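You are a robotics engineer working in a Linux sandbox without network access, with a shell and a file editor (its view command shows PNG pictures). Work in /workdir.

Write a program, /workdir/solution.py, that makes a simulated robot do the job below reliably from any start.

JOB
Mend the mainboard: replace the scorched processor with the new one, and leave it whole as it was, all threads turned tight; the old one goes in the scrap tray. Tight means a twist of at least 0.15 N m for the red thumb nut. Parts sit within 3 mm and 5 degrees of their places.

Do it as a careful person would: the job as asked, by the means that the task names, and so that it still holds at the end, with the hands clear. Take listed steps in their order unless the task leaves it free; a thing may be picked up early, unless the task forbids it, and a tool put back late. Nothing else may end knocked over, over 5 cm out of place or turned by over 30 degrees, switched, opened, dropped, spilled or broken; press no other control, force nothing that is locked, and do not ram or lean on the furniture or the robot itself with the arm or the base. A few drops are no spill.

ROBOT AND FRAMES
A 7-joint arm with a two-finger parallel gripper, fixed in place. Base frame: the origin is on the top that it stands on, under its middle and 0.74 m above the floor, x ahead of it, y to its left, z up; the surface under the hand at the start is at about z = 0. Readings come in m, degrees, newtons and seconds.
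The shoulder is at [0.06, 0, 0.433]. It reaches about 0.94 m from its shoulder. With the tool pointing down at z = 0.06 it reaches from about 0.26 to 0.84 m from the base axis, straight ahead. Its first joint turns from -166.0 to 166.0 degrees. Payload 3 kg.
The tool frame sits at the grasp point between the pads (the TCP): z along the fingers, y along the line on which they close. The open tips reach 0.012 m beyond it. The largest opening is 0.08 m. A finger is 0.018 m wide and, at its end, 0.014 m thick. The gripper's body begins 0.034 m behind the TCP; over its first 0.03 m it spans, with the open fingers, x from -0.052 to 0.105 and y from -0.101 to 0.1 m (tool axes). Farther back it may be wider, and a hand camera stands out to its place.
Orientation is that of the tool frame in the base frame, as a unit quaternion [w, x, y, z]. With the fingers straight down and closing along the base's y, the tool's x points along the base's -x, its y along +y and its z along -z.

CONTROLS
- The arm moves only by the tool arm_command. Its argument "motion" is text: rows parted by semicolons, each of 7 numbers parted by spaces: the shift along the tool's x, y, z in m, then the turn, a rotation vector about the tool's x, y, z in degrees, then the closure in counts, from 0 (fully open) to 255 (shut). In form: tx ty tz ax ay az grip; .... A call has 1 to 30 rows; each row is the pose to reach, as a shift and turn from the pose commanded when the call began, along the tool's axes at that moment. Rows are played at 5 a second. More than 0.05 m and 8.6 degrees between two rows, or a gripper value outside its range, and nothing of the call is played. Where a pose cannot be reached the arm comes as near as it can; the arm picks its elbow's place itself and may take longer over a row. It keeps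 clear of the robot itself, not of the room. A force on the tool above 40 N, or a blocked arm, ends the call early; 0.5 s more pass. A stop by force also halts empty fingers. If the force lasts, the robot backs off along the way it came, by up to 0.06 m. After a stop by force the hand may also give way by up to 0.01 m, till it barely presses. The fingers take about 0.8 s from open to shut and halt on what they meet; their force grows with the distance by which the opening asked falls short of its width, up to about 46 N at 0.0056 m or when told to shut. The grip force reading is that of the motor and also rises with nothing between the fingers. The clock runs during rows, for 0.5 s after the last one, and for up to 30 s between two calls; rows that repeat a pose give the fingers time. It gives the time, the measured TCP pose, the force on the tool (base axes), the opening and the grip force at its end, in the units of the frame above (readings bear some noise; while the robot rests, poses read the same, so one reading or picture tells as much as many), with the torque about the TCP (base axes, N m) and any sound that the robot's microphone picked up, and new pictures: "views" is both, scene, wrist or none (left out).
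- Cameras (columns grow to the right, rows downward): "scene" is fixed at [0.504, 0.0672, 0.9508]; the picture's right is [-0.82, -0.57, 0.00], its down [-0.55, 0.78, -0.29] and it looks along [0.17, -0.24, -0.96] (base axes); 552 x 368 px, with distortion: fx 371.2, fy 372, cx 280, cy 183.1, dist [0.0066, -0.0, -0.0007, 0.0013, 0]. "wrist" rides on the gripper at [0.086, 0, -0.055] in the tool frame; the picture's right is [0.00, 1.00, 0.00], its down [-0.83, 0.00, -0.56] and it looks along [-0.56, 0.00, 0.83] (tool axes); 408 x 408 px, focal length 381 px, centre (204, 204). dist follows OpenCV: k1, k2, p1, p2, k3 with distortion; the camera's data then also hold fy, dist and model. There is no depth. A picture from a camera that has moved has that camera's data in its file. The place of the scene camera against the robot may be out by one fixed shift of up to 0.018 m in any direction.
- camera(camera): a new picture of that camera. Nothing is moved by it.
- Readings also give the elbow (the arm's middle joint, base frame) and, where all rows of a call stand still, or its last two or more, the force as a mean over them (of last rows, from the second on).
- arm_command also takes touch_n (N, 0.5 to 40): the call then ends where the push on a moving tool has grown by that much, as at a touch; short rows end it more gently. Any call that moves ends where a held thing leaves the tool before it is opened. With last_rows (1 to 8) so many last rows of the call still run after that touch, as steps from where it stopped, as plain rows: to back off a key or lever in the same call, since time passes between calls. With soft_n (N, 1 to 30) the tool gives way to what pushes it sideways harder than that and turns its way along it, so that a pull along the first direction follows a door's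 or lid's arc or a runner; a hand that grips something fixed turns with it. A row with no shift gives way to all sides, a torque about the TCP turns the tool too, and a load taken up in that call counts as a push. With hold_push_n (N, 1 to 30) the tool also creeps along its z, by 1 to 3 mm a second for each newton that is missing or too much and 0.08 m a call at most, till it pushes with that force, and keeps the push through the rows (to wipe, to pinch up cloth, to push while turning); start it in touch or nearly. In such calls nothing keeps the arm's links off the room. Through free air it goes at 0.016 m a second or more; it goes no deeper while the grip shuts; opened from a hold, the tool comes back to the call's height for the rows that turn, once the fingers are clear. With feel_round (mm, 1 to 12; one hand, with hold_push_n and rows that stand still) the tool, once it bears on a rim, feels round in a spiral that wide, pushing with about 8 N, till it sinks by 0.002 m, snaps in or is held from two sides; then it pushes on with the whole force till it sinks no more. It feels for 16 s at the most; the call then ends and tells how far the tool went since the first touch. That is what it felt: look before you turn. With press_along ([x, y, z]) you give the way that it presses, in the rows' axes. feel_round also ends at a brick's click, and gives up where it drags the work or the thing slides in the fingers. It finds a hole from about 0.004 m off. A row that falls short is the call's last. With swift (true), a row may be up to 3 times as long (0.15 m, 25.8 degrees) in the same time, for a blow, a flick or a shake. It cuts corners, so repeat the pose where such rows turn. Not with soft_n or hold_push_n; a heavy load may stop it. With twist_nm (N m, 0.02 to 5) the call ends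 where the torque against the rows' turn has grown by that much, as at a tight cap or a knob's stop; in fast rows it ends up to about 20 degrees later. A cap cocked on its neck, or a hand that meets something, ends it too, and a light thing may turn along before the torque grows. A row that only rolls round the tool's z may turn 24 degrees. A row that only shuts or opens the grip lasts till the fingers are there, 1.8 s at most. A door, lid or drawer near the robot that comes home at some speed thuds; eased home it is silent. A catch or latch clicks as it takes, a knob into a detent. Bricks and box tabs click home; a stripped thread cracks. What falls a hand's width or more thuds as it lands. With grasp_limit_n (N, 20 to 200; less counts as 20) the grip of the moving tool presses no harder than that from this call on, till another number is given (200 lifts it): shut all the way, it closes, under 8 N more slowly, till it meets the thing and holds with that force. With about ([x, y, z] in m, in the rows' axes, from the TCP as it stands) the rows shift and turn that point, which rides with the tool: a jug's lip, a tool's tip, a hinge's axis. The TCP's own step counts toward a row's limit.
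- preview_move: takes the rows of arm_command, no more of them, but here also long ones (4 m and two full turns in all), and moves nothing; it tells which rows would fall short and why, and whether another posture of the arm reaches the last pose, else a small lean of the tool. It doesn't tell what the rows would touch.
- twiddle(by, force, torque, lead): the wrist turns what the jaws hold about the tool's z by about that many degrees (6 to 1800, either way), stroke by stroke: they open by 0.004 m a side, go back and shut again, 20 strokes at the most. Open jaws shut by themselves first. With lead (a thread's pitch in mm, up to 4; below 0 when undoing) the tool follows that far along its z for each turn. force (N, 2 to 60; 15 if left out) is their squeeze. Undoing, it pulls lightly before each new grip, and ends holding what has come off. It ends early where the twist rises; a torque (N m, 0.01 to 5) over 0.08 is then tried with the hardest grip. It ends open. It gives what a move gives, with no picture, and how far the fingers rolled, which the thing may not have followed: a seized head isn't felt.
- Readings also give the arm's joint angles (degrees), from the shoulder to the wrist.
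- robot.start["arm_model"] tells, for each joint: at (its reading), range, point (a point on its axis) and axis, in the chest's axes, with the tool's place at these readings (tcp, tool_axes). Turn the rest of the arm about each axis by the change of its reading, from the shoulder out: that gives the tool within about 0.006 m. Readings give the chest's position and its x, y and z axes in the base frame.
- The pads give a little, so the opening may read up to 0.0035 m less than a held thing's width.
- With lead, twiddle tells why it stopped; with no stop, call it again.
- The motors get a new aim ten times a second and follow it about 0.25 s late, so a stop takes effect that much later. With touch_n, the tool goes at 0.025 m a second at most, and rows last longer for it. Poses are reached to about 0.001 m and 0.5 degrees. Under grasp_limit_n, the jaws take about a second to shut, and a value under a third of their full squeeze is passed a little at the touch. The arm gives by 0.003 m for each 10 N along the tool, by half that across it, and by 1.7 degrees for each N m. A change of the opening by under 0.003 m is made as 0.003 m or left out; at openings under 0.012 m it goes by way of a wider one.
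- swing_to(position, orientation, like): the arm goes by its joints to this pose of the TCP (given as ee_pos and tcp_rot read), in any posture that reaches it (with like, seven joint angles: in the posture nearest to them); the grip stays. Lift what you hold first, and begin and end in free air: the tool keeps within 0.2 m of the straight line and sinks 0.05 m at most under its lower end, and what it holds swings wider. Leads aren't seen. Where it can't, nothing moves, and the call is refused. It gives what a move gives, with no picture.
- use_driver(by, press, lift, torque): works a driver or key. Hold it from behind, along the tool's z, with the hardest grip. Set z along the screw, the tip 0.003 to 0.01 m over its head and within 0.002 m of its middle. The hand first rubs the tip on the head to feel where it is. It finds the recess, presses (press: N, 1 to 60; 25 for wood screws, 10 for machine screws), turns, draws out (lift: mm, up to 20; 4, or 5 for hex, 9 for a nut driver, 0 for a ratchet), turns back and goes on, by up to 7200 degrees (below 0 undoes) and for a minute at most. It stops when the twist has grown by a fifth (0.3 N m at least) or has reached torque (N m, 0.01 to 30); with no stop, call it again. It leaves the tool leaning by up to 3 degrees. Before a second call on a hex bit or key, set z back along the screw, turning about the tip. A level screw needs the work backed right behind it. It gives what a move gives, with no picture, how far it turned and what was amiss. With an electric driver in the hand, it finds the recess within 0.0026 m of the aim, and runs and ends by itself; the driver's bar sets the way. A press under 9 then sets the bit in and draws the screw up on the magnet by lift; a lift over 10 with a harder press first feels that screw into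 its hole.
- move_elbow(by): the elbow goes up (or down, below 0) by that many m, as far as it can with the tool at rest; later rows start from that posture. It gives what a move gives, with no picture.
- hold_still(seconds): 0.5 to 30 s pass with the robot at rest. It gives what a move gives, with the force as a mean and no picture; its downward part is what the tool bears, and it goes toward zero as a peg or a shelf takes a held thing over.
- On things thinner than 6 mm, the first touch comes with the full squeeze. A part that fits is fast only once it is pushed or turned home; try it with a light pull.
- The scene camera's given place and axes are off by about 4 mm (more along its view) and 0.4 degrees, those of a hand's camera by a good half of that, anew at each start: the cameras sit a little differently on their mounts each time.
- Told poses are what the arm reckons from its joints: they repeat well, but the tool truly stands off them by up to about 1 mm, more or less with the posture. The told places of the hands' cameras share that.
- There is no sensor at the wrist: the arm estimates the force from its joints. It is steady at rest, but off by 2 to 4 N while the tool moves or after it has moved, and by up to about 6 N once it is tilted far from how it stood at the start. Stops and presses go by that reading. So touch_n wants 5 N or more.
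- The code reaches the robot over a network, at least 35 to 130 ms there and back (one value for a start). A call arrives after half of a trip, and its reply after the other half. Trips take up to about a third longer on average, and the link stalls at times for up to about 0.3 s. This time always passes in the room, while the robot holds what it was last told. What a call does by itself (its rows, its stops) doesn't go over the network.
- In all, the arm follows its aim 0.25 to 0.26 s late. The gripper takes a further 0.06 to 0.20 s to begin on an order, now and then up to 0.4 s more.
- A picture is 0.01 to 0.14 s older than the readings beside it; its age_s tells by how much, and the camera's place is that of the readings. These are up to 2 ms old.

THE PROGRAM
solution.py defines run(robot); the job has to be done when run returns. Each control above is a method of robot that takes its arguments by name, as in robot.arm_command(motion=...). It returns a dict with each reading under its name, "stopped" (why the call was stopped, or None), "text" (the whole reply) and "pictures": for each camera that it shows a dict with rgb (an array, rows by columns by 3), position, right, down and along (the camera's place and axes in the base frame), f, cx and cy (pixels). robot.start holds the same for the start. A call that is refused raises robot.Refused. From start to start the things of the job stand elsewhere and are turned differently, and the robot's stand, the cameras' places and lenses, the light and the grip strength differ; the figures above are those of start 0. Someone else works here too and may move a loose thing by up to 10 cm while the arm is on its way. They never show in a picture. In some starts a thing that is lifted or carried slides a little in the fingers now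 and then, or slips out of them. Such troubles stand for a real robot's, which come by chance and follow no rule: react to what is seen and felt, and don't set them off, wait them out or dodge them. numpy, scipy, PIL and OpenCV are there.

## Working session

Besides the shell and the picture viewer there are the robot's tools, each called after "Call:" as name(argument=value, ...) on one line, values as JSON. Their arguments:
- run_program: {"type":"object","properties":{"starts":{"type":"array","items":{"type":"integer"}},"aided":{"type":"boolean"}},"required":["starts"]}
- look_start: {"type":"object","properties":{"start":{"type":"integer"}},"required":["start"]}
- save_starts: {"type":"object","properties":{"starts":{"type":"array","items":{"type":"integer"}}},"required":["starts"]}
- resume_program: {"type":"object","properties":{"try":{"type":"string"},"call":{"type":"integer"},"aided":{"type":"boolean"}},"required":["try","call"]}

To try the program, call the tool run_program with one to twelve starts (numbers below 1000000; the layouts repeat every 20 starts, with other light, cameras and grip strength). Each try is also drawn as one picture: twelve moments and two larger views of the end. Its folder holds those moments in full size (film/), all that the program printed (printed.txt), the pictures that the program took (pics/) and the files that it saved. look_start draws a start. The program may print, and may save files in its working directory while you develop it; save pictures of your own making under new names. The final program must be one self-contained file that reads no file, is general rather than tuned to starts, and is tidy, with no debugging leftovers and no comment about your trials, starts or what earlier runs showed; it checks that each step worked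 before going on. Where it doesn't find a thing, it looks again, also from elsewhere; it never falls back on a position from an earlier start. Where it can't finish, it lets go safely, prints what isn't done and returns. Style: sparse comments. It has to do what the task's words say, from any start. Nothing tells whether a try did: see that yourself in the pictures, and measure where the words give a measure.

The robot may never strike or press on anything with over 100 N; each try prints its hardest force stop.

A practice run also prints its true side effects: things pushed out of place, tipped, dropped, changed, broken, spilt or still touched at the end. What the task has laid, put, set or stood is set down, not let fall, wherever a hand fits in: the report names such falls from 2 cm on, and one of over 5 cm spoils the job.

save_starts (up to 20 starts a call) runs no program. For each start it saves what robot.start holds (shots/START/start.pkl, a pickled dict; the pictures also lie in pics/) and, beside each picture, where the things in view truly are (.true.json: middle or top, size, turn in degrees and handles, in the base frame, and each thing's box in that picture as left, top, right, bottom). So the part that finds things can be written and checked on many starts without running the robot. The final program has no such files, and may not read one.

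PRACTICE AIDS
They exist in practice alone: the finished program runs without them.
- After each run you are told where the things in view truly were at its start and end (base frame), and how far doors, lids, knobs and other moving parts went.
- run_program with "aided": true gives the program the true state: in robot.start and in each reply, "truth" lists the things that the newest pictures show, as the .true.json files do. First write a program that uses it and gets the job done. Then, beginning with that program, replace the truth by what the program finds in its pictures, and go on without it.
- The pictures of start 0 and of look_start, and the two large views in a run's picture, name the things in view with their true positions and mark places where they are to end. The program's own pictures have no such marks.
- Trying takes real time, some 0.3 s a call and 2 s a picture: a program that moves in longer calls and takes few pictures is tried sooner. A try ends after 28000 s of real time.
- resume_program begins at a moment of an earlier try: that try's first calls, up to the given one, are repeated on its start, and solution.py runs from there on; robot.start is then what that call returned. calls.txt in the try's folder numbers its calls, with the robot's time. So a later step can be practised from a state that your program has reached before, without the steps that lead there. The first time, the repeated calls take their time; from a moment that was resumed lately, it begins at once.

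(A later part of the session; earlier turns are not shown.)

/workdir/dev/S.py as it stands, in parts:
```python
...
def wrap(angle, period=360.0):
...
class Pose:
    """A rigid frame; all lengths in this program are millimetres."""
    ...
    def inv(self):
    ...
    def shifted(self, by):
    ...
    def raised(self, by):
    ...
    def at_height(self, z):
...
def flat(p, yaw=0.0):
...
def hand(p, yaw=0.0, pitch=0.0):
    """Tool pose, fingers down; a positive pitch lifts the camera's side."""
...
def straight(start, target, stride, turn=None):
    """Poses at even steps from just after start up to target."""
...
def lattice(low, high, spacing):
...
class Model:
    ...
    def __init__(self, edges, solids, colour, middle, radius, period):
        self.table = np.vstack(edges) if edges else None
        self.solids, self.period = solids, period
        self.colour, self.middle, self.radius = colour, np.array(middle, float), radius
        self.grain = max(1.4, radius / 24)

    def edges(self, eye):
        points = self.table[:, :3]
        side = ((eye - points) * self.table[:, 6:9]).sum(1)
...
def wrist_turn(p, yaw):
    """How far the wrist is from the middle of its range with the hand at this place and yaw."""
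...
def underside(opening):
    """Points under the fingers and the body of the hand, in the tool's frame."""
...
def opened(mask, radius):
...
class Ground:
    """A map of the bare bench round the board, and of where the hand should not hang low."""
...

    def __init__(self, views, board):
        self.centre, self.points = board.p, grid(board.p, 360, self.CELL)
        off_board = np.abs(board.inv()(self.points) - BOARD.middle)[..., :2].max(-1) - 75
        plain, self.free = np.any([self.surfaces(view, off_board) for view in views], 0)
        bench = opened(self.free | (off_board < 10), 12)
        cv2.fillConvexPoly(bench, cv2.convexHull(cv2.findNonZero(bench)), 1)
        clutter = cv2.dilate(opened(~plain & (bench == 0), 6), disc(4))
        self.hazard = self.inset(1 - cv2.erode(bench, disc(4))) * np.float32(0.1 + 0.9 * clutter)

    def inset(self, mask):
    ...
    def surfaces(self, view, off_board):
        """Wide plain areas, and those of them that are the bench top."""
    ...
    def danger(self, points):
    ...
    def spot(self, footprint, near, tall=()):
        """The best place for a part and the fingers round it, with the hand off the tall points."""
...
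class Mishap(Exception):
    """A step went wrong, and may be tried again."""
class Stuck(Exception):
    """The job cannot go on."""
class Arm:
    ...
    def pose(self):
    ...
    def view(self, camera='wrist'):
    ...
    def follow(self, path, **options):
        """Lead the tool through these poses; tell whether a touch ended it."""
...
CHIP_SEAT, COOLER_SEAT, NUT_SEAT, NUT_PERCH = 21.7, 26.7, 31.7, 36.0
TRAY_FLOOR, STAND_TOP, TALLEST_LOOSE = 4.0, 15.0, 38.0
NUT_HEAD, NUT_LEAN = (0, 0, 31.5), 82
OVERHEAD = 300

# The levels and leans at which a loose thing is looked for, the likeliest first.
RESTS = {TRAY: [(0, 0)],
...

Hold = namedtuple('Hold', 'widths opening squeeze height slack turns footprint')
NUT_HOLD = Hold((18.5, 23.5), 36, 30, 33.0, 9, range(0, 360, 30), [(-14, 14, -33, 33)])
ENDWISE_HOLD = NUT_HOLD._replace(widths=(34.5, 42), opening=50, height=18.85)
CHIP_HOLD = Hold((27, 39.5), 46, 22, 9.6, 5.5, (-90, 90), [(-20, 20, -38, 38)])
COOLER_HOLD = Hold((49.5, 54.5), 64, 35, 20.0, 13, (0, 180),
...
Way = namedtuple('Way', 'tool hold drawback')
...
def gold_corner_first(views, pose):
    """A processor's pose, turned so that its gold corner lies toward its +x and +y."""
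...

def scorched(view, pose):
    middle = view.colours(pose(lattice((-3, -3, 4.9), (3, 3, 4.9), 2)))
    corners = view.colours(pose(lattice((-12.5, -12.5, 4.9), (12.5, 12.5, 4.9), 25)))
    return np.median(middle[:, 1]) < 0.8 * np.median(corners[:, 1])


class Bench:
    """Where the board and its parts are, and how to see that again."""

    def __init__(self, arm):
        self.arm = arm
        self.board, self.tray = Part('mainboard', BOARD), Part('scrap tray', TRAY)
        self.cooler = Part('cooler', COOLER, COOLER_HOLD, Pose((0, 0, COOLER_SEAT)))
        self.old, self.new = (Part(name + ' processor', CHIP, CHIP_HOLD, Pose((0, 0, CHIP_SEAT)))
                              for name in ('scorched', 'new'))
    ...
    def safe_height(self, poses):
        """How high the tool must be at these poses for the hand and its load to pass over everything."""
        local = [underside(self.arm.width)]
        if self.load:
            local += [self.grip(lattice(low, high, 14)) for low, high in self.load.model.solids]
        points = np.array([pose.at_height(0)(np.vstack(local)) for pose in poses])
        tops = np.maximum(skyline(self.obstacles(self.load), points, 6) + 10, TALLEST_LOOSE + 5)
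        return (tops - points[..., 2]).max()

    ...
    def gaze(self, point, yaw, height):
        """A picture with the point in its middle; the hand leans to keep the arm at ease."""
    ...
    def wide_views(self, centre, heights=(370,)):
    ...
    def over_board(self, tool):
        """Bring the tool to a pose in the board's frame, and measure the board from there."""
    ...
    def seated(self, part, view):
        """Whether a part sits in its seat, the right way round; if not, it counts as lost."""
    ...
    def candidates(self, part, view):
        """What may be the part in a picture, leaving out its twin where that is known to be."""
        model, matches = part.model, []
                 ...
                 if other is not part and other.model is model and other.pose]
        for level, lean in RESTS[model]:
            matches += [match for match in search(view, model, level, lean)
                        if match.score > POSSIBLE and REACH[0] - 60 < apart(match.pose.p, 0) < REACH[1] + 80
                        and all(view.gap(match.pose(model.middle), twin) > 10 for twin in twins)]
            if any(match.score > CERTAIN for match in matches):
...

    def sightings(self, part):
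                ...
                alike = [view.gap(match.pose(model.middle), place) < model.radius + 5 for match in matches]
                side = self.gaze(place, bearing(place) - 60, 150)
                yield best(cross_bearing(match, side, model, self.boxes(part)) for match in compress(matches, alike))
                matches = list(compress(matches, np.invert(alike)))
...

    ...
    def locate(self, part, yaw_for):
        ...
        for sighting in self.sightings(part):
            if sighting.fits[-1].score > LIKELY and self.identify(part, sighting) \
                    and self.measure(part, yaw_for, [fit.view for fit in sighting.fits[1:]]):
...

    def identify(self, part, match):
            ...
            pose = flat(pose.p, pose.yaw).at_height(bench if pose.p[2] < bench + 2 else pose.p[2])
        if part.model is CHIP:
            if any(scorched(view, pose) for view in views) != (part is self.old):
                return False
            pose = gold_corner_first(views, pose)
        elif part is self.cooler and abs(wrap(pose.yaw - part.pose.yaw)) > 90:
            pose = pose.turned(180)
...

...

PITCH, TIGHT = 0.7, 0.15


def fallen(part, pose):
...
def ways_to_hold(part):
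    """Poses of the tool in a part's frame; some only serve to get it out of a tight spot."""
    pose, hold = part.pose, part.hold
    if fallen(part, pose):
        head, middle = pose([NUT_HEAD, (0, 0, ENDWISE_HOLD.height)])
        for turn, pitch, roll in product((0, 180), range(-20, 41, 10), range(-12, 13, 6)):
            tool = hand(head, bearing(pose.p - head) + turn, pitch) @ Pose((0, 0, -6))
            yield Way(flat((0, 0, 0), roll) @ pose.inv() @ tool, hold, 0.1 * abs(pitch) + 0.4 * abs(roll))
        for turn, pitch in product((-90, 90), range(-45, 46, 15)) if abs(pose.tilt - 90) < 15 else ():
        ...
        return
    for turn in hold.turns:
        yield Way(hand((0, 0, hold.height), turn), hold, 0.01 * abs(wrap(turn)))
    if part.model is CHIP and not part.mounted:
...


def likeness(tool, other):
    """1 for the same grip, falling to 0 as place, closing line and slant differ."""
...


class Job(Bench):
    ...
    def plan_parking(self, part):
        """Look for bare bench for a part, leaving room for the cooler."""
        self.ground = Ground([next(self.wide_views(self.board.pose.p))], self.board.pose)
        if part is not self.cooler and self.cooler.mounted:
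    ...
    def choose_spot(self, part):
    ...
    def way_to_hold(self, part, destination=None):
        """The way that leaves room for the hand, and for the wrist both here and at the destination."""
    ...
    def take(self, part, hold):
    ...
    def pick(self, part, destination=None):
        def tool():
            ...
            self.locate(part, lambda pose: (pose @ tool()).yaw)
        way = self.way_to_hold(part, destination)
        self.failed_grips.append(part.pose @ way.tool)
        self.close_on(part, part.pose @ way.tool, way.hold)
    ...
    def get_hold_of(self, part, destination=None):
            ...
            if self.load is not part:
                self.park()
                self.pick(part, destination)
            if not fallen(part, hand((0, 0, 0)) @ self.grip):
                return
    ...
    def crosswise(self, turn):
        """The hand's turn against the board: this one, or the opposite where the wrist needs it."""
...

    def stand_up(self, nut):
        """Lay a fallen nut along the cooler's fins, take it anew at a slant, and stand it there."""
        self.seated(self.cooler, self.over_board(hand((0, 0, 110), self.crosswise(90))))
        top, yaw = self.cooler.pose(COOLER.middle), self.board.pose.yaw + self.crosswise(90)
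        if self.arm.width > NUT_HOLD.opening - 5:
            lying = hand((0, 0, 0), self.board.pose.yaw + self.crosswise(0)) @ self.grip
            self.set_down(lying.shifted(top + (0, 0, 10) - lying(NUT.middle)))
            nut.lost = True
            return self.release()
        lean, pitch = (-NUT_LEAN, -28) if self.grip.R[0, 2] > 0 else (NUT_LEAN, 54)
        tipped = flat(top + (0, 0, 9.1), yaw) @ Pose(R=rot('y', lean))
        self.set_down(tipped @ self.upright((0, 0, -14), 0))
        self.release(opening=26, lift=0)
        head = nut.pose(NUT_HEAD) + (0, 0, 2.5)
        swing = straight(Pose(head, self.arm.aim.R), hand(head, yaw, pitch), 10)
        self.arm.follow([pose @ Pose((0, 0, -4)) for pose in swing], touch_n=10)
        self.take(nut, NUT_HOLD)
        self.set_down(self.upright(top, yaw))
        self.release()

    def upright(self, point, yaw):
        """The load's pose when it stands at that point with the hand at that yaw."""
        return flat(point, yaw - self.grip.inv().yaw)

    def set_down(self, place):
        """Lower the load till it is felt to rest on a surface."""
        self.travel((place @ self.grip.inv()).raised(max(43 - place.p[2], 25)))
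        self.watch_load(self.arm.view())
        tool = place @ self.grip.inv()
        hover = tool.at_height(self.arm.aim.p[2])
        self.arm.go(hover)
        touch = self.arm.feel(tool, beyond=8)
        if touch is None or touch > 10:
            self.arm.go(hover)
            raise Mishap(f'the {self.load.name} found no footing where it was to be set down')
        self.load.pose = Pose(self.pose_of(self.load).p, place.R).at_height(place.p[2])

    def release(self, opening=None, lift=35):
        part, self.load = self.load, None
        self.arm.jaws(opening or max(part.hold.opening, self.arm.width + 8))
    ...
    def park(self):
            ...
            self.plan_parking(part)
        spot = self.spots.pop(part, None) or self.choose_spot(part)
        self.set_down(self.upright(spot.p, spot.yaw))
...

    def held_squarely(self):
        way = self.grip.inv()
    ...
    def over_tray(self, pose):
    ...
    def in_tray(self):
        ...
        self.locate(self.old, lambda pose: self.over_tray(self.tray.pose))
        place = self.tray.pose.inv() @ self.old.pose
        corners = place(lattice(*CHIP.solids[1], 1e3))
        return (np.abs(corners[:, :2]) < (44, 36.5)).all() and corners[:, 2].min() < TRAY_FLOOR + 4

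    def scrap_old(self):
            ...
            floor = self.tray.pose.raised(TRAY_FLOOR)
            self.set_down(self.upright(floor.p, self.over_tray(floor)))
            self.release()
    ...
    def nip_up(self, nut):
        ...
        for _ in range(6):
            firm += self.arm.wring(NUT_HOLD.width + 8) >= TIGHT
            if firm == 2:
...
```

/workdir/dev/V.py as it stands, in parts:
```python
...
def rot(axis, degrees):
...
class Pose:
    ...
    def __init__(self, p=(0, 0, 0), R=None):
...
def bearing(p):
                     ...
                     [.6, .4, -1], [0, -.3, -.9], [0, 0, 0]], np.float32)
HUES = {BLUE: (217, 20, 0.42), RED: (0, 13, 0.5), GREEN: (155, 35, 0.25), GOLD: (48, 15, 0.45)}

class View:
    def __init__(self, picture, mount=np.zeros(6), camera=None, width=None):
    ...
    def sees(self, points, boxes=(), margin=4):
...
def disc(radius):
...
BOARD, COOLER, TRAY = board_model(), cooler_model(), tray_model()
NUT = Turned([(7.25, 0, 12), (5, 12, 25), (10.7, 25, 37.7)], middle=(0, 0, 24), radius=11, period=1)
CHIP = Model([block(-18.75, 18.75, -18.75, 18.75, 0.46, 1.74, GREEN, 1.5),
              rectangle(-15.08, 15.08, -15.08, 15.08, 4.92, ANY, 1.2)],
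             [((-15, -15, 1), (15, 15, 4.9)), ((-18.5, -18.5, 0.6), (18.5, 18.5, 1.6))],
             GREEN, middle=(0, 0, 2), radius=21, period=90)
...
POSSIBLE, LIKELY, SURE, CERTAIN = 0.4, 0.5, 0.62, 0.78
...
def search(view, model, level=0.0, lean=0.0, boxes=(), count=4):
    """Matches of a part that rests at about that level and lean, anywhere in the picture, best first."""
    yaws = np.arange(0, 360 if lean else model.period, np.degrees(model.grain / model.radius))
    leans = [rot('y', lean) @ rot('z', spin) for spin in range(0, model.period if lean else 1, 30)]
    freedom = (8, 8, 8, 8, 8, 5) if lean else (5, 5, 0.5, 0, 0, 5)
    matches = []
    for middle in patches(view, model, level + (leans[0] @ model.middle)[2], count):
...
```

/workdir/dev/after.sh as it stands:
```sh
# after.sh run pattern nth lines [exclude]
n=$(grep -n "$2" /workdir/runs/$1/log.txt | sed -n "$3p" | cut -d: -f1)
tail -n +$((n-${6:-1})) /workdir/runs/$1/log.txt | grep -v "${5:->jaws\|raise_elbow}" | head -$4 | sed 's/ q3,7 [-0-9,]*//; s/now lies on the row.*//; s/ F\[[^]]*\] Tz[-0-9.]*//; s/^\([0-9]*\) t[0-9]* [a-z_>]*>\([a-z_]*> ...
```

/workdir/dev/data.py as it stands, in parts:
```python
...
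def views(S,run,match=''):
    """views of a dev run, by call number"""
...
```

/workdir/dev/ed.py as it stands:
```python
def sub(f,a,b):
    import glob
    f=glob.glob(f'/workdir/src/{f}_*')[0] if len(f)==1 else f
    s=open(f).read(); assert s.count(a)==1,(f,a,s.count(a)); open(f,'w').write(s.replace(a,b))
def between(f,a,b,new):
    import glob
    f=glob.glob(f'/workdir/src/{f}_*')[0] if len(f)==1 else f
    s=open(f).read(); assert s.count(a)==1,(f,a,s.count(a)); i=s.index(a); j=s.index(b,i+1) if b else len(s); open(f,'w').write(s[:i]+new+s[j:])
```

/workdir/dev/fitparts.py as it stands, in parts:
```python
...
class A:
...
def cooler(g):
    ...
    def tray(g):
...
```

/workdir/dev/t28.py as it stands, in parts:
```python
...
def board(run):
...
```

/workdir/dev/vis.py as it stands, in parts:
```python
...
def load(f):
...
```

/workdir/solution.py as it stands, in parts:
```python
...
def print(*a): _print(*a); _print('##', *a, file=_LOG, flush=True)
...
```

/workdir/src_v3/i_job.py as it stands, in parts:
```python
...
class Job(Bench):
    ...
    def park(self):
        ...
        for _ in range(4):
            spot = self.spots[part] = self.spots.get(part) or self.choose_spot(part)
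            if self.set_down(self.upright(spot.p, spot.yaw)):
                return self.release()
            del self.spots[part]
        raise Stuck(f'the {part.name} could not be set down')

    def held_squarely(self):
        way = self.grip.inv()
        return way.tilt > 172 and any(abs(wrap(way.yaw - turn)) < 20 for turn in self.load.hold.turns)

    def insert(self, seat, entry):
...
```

```bash
cd /workdir; cp -r src src_v4; cd dev; cat > e37.py <<'E'
from ed import *
sub('b','GREEN: (155, 35, 0.25)','GREEN: (145, 45, 0.13)')
sub('e','''    yaws = np.arange(0, 360 if lean else model.period, np.degrees(model.grain / model.radius))
    leans = [rot('y', lean) @ rot('z', spin) for spin in range(0, model.period if lean else 1, 30)]
    freedom = (8, 8, 8, 8, 8, 5) if lean else (5, 5, 0.5, 0, 0, 5)
''','''    askew = lean % 180 > 0
    yaws = np.arange(0, 360 if askew else model.period, np.degrees(model.grain / model.radius))
    leans = [rot('y', lean) @ rot('z', spin) for spin in range(0, model.period if askew else 1, 30)]
    freedom = (8, 8, 8, 8, 8, 5) if askew else (5, 5, 0.5, 0, 0, 5)
''')
sub('f','''        clutter = cv2.dilate(opened(~plain & (bench == 0), 6), disc(4))
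        self.hazard = self.inset(1 - cv2.erode(bench, disc(4))) * np.float32(0.1 + 0.9 * clutter)
''','''        seen = view.sees(self.points)
        clutter = cv2.dilate(opened(seen & ~plain & (bench == 0), 6), disc(4))
        risk = np.select([clutter > 0, seen], [1, 0.1], 0.25)
        self.hazard = self.inset(1 - cv2.erode(bench, disc(4))) * np.float32(risk)
''')
sub('f','def __init__(self, views, board)','def __init__(self, view, board)')
sub('f','np.any([self.surfaces(view, off_board) for view in views], 0)','self.surfaces(view, off_board)')
sub('i','Ground([next(self.wide_views(self.board.pose.p))], self.board.pose)','Ground(next(self.wide_views(self.board.pose.p)), self.board.pose)')

sub('h','''NUT_HEAD, NUT_LEAN = (0, 0, 31.5), 82''','''NUT_HEAD, NUT_TOP, NUT_LEAN = (0, 0, 31.5), (0, 0, 37.7), 82''')
between('h','# The levels and leans','Hold = namedtuple','''# The levels and leans at which a loose thing is looked for: first the likely ones, then the others.
RESTS = {TRAY: [[(0, 0)]],
         CHIP: [[(STAND_TOP, 0), (5, 180)], [(15, 20), (15, 40)]],
         COOLER: [[(0, 0)], [(COOLER_SEAT, 0), (15, 15), (18, 30)]],
         NUT: [[(0, 0), (10, NUT_LEAN), (38, 180)], [(22, 0), (50, 0), (10, 28), (18, 55), (40, 110)]]}

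''')
sub('h','NUT_HOLD = Hold((18.5, 23.5), 36, 30, 33.0, 9, range(0, 360, 30), ','NUT_HOLD = Hold((18.5, 23.5), 36, 30, 33.0, 9, sorted(range(-180, 180, 30), key=abs), ')
sub('h','CHIP_HOLD = Hold((27, 39.5), 46, 22, 9.6, 5.5, (-90, 90),','CHIP_HOLD = Hold((27, 39.5), 46, 22, 9.6, 5.5, (-90, 90),')
sub('h','''        for level, lean in RESTS[model]:
            matches += [match for match in search(view, model, level, lean)
''','''        for rests in RESTS[model]:
            matches += [match for level, lean in rests for match in search(view, model, level, lean)
''')
sub('h','''                side = self.gaze(place, bearing(place) - 60, 150)
''','''                turn = -60 if wrist_turn(place, view.tool.yaw) > -80 else 60
                side = self.gaze(place, view.tool.yaw + turn, 150)
''')
sub('h','''            if sighting.fits[-1].score > LIKELY and self.identify''','''            needed = CERTAIN if self.ground.danger(sighting.pose([part.model.middle])) > 20 else LIKELY
            if sighting.fits[-1].score > needed and self.identify''')
E
python e37.py
```

```text
(no output)
```

```bash
cd /workdir/dev; cat > e38.py <<'E'
from ed import *
sub('c','''        self.grain = max(1.4, radius / 24)
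''','''        self.grain = max(1.4, radius / 24)
        self.hull = np.vstack([lattice(low, high, 14) for low, high in solids])
        self.top = self.hull[:, 2].max()
''')
sub('h','NUT_HEAD, NUT_TOP, NUT_LEAN = (0, 0, 31.5), (0, 0, 37.7), 82','NUT_HEAD, NUT_LEAN = (0, 0, 31.5), 82')
sub('h','[[(STAND_TOP, 0), (5, 180)], ','[[(STAND_TOP, 0)], ')
sub('h','''            local += [self.grip(lattice(low, high, 14)) for low, high in self.load.model.solids]
''','''            local.append(self.grip(self.load.model.hull))
''')
between('h','def scorched(view, pose)','class Bench','''def scorched(view, pose):
    middle = view.colours(pose(lattice((-3, -3, 4.9), (3, 3, 4.9), 2)))
    corners = view.colours(pose(lattice((-12.5, -12.5, 4.9), (12.5, 12.5, 4.9), 25)))
    return np.median(middle[:, 1]) < 0.8 * np.median(corners[:, 1])


def face_down(view, pose):
    """Whether a processor shows its green underside."""
    colours = view.colours(pose(lattice((-12, -12, 2), (12, 12, 2), 4)))
    return np.mean(colours[:, 1] > 1.4 * colours[:, 0]) > 0.7


''')
between('h','''        if part.model is CHIP:
            if any(scorched''','''        elif part is self.cooler''','''        if pose.tilt > 170:
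            pose = hand(pose.p, pose.yaw)
        if part.model is CHIP and face_down(views[-1], pose):
            pose = pose if pose.tilt > 90 else pose @ hand((0, 0, 2.2))
        elif part.model is CHIP:
            if pose.tilt > 90 or any(scorched(view, pose) for view in views) != (part is self.old):
                return False
            pose = gold_corner_first(views, pose)
''')
sub('i','''    pose, hold = part.pose, part.hold
    if fallen(part, pose):
''','''    pose, hold = part.pose, part.hold
    if pose.tilt > (170 if part.model is NUT else 90):
        for turn in range(0, 360, max(part.model.period, 30)):
            yield Way(flat((0, 0, part.model.top - 12), turn), hold, 0)
    elif fallen(part, pose):
''')
between('i','''        return
    for turn in hold.turns:''','def likeness','''    else:
        for rank, turn in enumerate(hold.turns):
            yield Way(hand((0, 0, hold.height), turn), hold, 0.15 * rank)
        if part.model is CHIP and not part.mounted:
            for turn, pitch, slide in product(range(0, 360, 90), (-15, 0, 15), range(-12, 13, 4)):
                tool = flat((0, 0, hold.height), turn) @ hand((slide, 0, 0), 0, pitch)
                yield Way(tool, hold, 40 + abs(slide))


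''')
sub('i','PITCH, TIGHT = 0.7, 0.15\n','''LEAD, TIGHT = 0.7, 0.15
PITCH_RANGE = (-28, 54)
''')
import re
f='/workdir/src/i_job.py'; s=open(f).read(); open(f,'w').write(re.sub(r'\bPITCH\b','LEAD',s))
between('i','    def stand_up(self, nut)','    def set_down','''    def stand_up(self, nut):
        """Stand a fallen nut on the cooler, where the hand has room to lean."""
        self.seated(self.cooler, self.over_board(hand((0, 0, 110), self.crosswise(90))))
        top, yaw = self.cooler.pose(COOLER.middle), self.board.pose.yaw + self.crosswise(90)
        middle = np.mean(PITCH_RANGE)
        pitch = middle + wrap(np.degrees(np.arctan2(self.grip.R[0, 2], -self.grip.R[2, 2])) - middle)
        if self.arm.width > ENDWISE_HOLD.widths[0] - 3:
            yaw, nut.lost = self.board.pose.yaw + self.crosswise(0), True
        elif not PITCH_RANGE[0] < pitch < PITCH_RANGE[1]:
            self.take_anew(nut, flat(top, yaw), pitch)
        self.set_down(self.resting(top, yaw))
        self.release()

    def take_anew(self, nut, top, pitch):
        """Lay a nut along the fins and swing the fingers round its head; at that pitch it would stand."""
        lean, regrip = (-NUT_LEAN, PITCH_RANGE[0]) if pitch > 0 else (NUT_LEAN, PITCH_RANGE[1])
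        lying = top.raised(9.1) @ Pose(R=rot('y', lean)) @ self.upright((0, 0, -14), 0)
        rim = flat(lying((0, 0, NUT.top)), top.yaw).at_height(top.p[2])
        shortfall = np.clip(pitch + lean, *PITCH_RANGE) - (pitch + lean)
        self.set_down(rim @ Pose(R=rot('y', shortfall)) @ rim.inv() @ lying)
        self.release(opening=26, lift=0)
        nut.pose, head = lying, lying(NUT_HEAD) + (0, 0, 2.5)
        swing = straight(Pose(head, self.arm.aim.R), hand(head, top.yaw, regrip), 10)
        self.arm.follow([pose @ Pose((0, 0, -4)) for pose in swing], touch_n=10)
        self.take(nut, NUT_HOLD)

    def upright(self, point, yaw):
        """The load's pose when it stands at that point with the hand at that yaw."""
        return flat(point, yaw - self.grip.inv().yaw)

    def resting(self, point, yaw):
        """Upright if the hand can lean so far; else the load rests there the way it is held."""
        held = hand((0, 0, 0), yaw) @ self.grip
        if held.tilt < PITCH_RANGE[1] + 6:
            return self.upright(point, yaw)
        hull = held(self.load.model.hull)
        return held.shifted(point - np.r_[hull.mean(0)[:2], hull[:, 2].min()])

''')
between('i','''        spot = self.spots.pop(part, None) or''','    def held_squarely','''        spot = self.spots[part] = self.spots.get(part) or self.choose_spot(part)
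        try:
            self.set_down(self.resting(spot.p, spot.yaw))
        except Mishap:
            if self.arm.held_width:
                del self.spots[part]
            raise
        self.release()

''')
sub('i','''        self.park()
        raise Mishap(f'the {part.name} needs a new grip')''','''        self.park()
        del self.spots[part]
        raise Mishap(f'the {part.name} needs a new grip')''')
sub('i','self.set_down(self.upright(floor.p, self.over_tray(floor)))','self.set_down(self.resting(floor.p, self.over_tray(floor)))')
sub('i','''        corners = place(lattice(*CHIP.solids[1], 1e3))
        return (np.abs(corners[:, :2]) < (44, 36.5)).all() and corners[:, 2].min() < TRAY_FLOOR + 4''','''        return (np.abs(hull[:, :2]) < (44, 36.5)).all() and hull[:, 2].min() < TRAY_FLOOR + 4''')
sub('i','        place = self.tray.pose.inv() @ self.old.pose\n','        hull = (self.tray.pose.inv() @ self.old.pose)(CHIP.hull)\n')
sub('i','NUT_HOLD.width + 8','NUT_HOLD.opening - 7')
sub('i','''        way = self.way_to_hold(part, destination)
        self.failed''','''        if part is self.new and part.pose.tilt > 90:
            raise Stuck(f'the {part.name} lies face down')
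        way = self.way_to_hold(part, destination)
        self.failed''')
E
python e38.py; grep -n "NUT_HOLD = \|wring(" ../src_v3/*; sh build.sh dev dev/x_drop.py; python -c "
import S; print(S.NUT.top,S.CHIP.top,S.COOLER.top,S.CHIP.hull.shape)"; grep -c . ../solution.py; sh after.sh 017_start77 'beside the second' 1 75 '>jaws\|raise_elbow\|travel\|\*.*/2[35] first\|fit search\|PIC\|feel' 12
```

```text
../src_v3/g_arm.py:133:    def wring(self, opening):
../src_v3/h_bench.py:8:NUT_HOLD = Hold(21, 36, 30, 33.0, 9, range(0, 360, 30), [(-14, 14, -33, 33)])
../src_v3/i_job.py:287:            firm += self.arm.wring(NUT_HOLD.width + 8) >= TIGHT
../src_v3/z_dev.py:54:    t = _wring(self, *a); T = self.robot.r.camera(camera='wrist').get('truth') if self.robot.start.get('truth') else None; self.robot.n += T is not None
37.7 4.9 27.0 (64, 3)
1339
 fit cross_bearing NUT 0.80/73 [ 670.84 -324.79 3.2 ] y-0.35 tl10.6 *0/1 first 0.80
 fit cross_bearing NUT 0.92/77 [ 669.72 -305.09 24.96] y-83.54 tl85.0 *1/3 first 0.79
 fit measure NUT 0.78/96 [ 669.42 -306.64 22.03] y-82.54 tl82.5 *0/1 first 0.78
181 pick>close_on [ 677.9 -327.1 79.7] y96.5 tl11.7 w36.0/0.1 
## Mishap: the hand met something beside the second nut
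 T finned cooler [ 629. -301. 40.] 180.0 0 [0.027, 0.054]
 fit measure NUT 0.79/76 [ 669.48 -305.12 24.33] y-82.97 tl84.8 *4/5 first 0.78
188 pick>close_on [ 681.8 -315.9 78. ] y-84.2 tl23.2 w36.0/0.1 
## Mishap: the hand met something beside the second nut
 T finned cooler [ 628. -302. 40.] 180.0 0 [0.027, 0.054]
 fit measure NUT 0.89/74 [ 666.97 -306.22 25.18] y-83.45 tl81.0 *0/1 first 0.89
195 close_on>rise [ 668.1 -335.1 42.2] y-81.8 tl15.6 w36.2/0.6 
196 take>grasp {'grasp_limit_n': 30} [ 668.8 -335.9 47.7] y-81.9 tl15.9 w0.0/33.4 
## Mishap: the fingers did not get the second nut
 T red thumb nut [ 672. -326. 23.] -179.0 82 [0.006, 0.041]
 fit measure NUT 0.89/77 [ 669.9 -305.58 24.4 ] y-84.64 tl84.3 *0/1 first 0.89
## Mishap: a pose was out of reach
 fit measure NUT 0.89/76 [ 667.11 -306.84 25.44] y-84.91 tl80.7 *0/1 first 0.89
## Mishap: a pose was out of reach
 fit measure NUT 0.86/72 [ 667.11 -306.5 25.56] y-84.99 tl80.7 *0/1 first 0.86
212 pick>close_on [ 640.8 -327. 76. ] y4.3 tl30.1 w50.0/0.2 
## Mishap: the hand met something beside the second nut
 T finned cooler [ 630. -301. 40.] 180.0 0 [0.027, 0.054]
 fit measure NUT 0.89/77 [ 669.94 -305.32 24.44] y-84.47 tl84.1 *0/1 first 0.89
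221 pick>close_on [ 672.1 -324. 81.9] y5.2 tl0.0 w50.0/0.1 
## Mishap: the hand met something beside the second nut
 fit measure NUT 0.90/77 [ 669.78 -304.73 25.54] y-84.65 tl84.8 *0/1 first 0.90
## Mishap: a pose was out of reach
 fit measure NUT 0.87/73 [ 667.36 -306.69 25.36] y-84.85 tl81.0 *0/1 first 0.87
232 close_on>rise [ 667.2 -336.1 42. ] y96.4 tl15.3 w36.0/0.0 
233 take>grasp {'grasp_limit_n': 30} [ 669.1 -336. 47.8] y96.9 tl15.7 w0.0/33.5 
## Mishap: the fingers did not get the second nut
 T finned cooler [ 631. -301. 40.] 180.0 0 [0.027, 0.054]
 T red thumb nut [ 673. -326. 23.] -179.0 82 [0.006, 0.041]
 T mainboard [ 630. -294. 20.] 180.0 0 [0.0, 0.041]
241 take>grasp {'grasp_limit_n': 30} [ 675.6 -339.4 36. ] y-86.1 tl11.9 w20.8/26.1 
242 take>rise {'touch_n': 12} [ 674.8 -339.9 51.2] y-86.1 tl11.9 w20.8/25.7 
 T finned cooler [ 629. -293. 40.] -168.0 0 [0.027, 0.054]
 T red thumb nut [ 628. -317. 98.] -4.0 81 [0.082, 0.115]
 T scorched processor [ 630. -302. 24.] -180.0 0 [0.022, 0.027]
 fit watch_board BOARD 0.87/331 [ 629.58 -301.99 0.19] y-0.10 tl0.0 *0/1 first 0.87
 fit seated COOLER 0.43/199 [ 629.69 -302.89 28.66] y-0.09 tl1.8
 T red thumb nut [ 629. -299. 85.] -3.0 82 [0.069, 0.101]
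 fit watch_load NUT 0.83/79 [ 629.24 -319.5 85.1 ] y91.37 tl84.8 *14/20 first 0.36
248 stand_up>set_down [ 629.6 -281.1 96.8] y90.2 tl2.2 w20.8/25.8 
253 get_hold_of>stand_up {'touch_n': 10} [ 630.5 -282.4 70.2] y89.8 tl53.9 w25.7/0.0 
254 take>grasp {'grasp_limit_n': 30} [ 630.4 -282.5 70.1] y89.7 tl53.9 w21.0/28.6 
255 take>rise {'touch_n': 12} [ 630.5 -282.1 85.1] y89.7 tl53.9 w21.0/28.8 
 T red thumb nut [ 629. -302. 99.] -23.0 1 [0.08, 0.118]
 fit watch_load NUT 0.86/86 [ 628.88 -302.35 80.76] y103.64 tl2.1 *10/20 first 0.61
258 stand_up>set_down [ 628.8 -304.1 113.8] y90.8 tl26.4 w21.0/28.4 
262 release>rise [ 628.9 -303.9 122.6] y90.7 tl25.9 w36.0/0.0 
 T red thumb nut [ 628. -300. 73.] -22.0 0 [0.054, 0.092]
 fit measure NUT 0.84/97 [ 627.93 -300.55 54.13] y104.36 tl0.0 *0/1 first 0.84
265 pick>close_on [ 627.6 -300.7 136.8] y104.2 tl0.2 w36.0/0.1 
268 take>grasp {'grasp_limit_n': 30} [ 627.8 -300.4 86.7] y104.3 tl0.2 w21.0/24.6 
269 take>rise {'touch_n': 12} [ 627.4 -300.7 101.8] y104.2 tl0.2 w21.0/24.7 
 T red thumb nut [ 665. -425. 62.] 143.0 0 [0.043, 0.081]
 fit watch_load NUT 0.76/62 [ 664.39 -425.47 43.1 ] y-90.00 tl0.3 *0/20 first 0.76
273 park>set_down [ 665.2 -425. 75.7] y-90.6 tl0.2 w21.0/25.2 
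277 release>rise [ 664.6 -426.1 67.5] y-90.6 tl0.4 w36.0/0.0 
## Done: take off the second nut
==== STEP 3 at call 277
 T red thumb nut [ 665. -426. 19.] 143.0 0 [0.0, 0.038]
 fit cross_bearing COOLER 0.95/251 [ 629.21 -292.64 26.64] y11.80 tl0.4 *0/1 first 0.95
 fit cross_bearing COOLER 0.95/251 [ 629.21 -292.64 26.64] y11.80 tl0.4 *0/2 first 0.95
 fit measure COOLER 0.89/227 [ 629.26 -292.65 26.43] y11.77 tl0.4 *0/1 first 0.89
285 pick>close_on [ 629.2 -292.9 95.9] y11.7 tl0.2 w64.0/0.0 
288 take>grasp {'grasp_limit_n': 35} [ 629.4 -292.9 45.7] y11.7 tl0.3 w51.7/34.0 
289 take>rise {'touch_n': 12} [ 629.1 -293.2 60.8] y11.7 tl0.3 w51.7/33.3 
 T finned cooler [ 514. -188. 56.] -15.0 0 [0.042, 0.07]
 fit watch_load COOLER 0.70/143 [ 513.89 -187.52 43.16] y164.73 tl0.3 *0/20 first 0.70
293 park>set_down [ 514.8 -188.5 61.6] y165.7 tl0.3 w51.7/34.3 
297 release>rise [ 514.4 -188.1 54.6] y165.7 tl0.4 w63.8/0.1 
## Done: lift off the cooler
```

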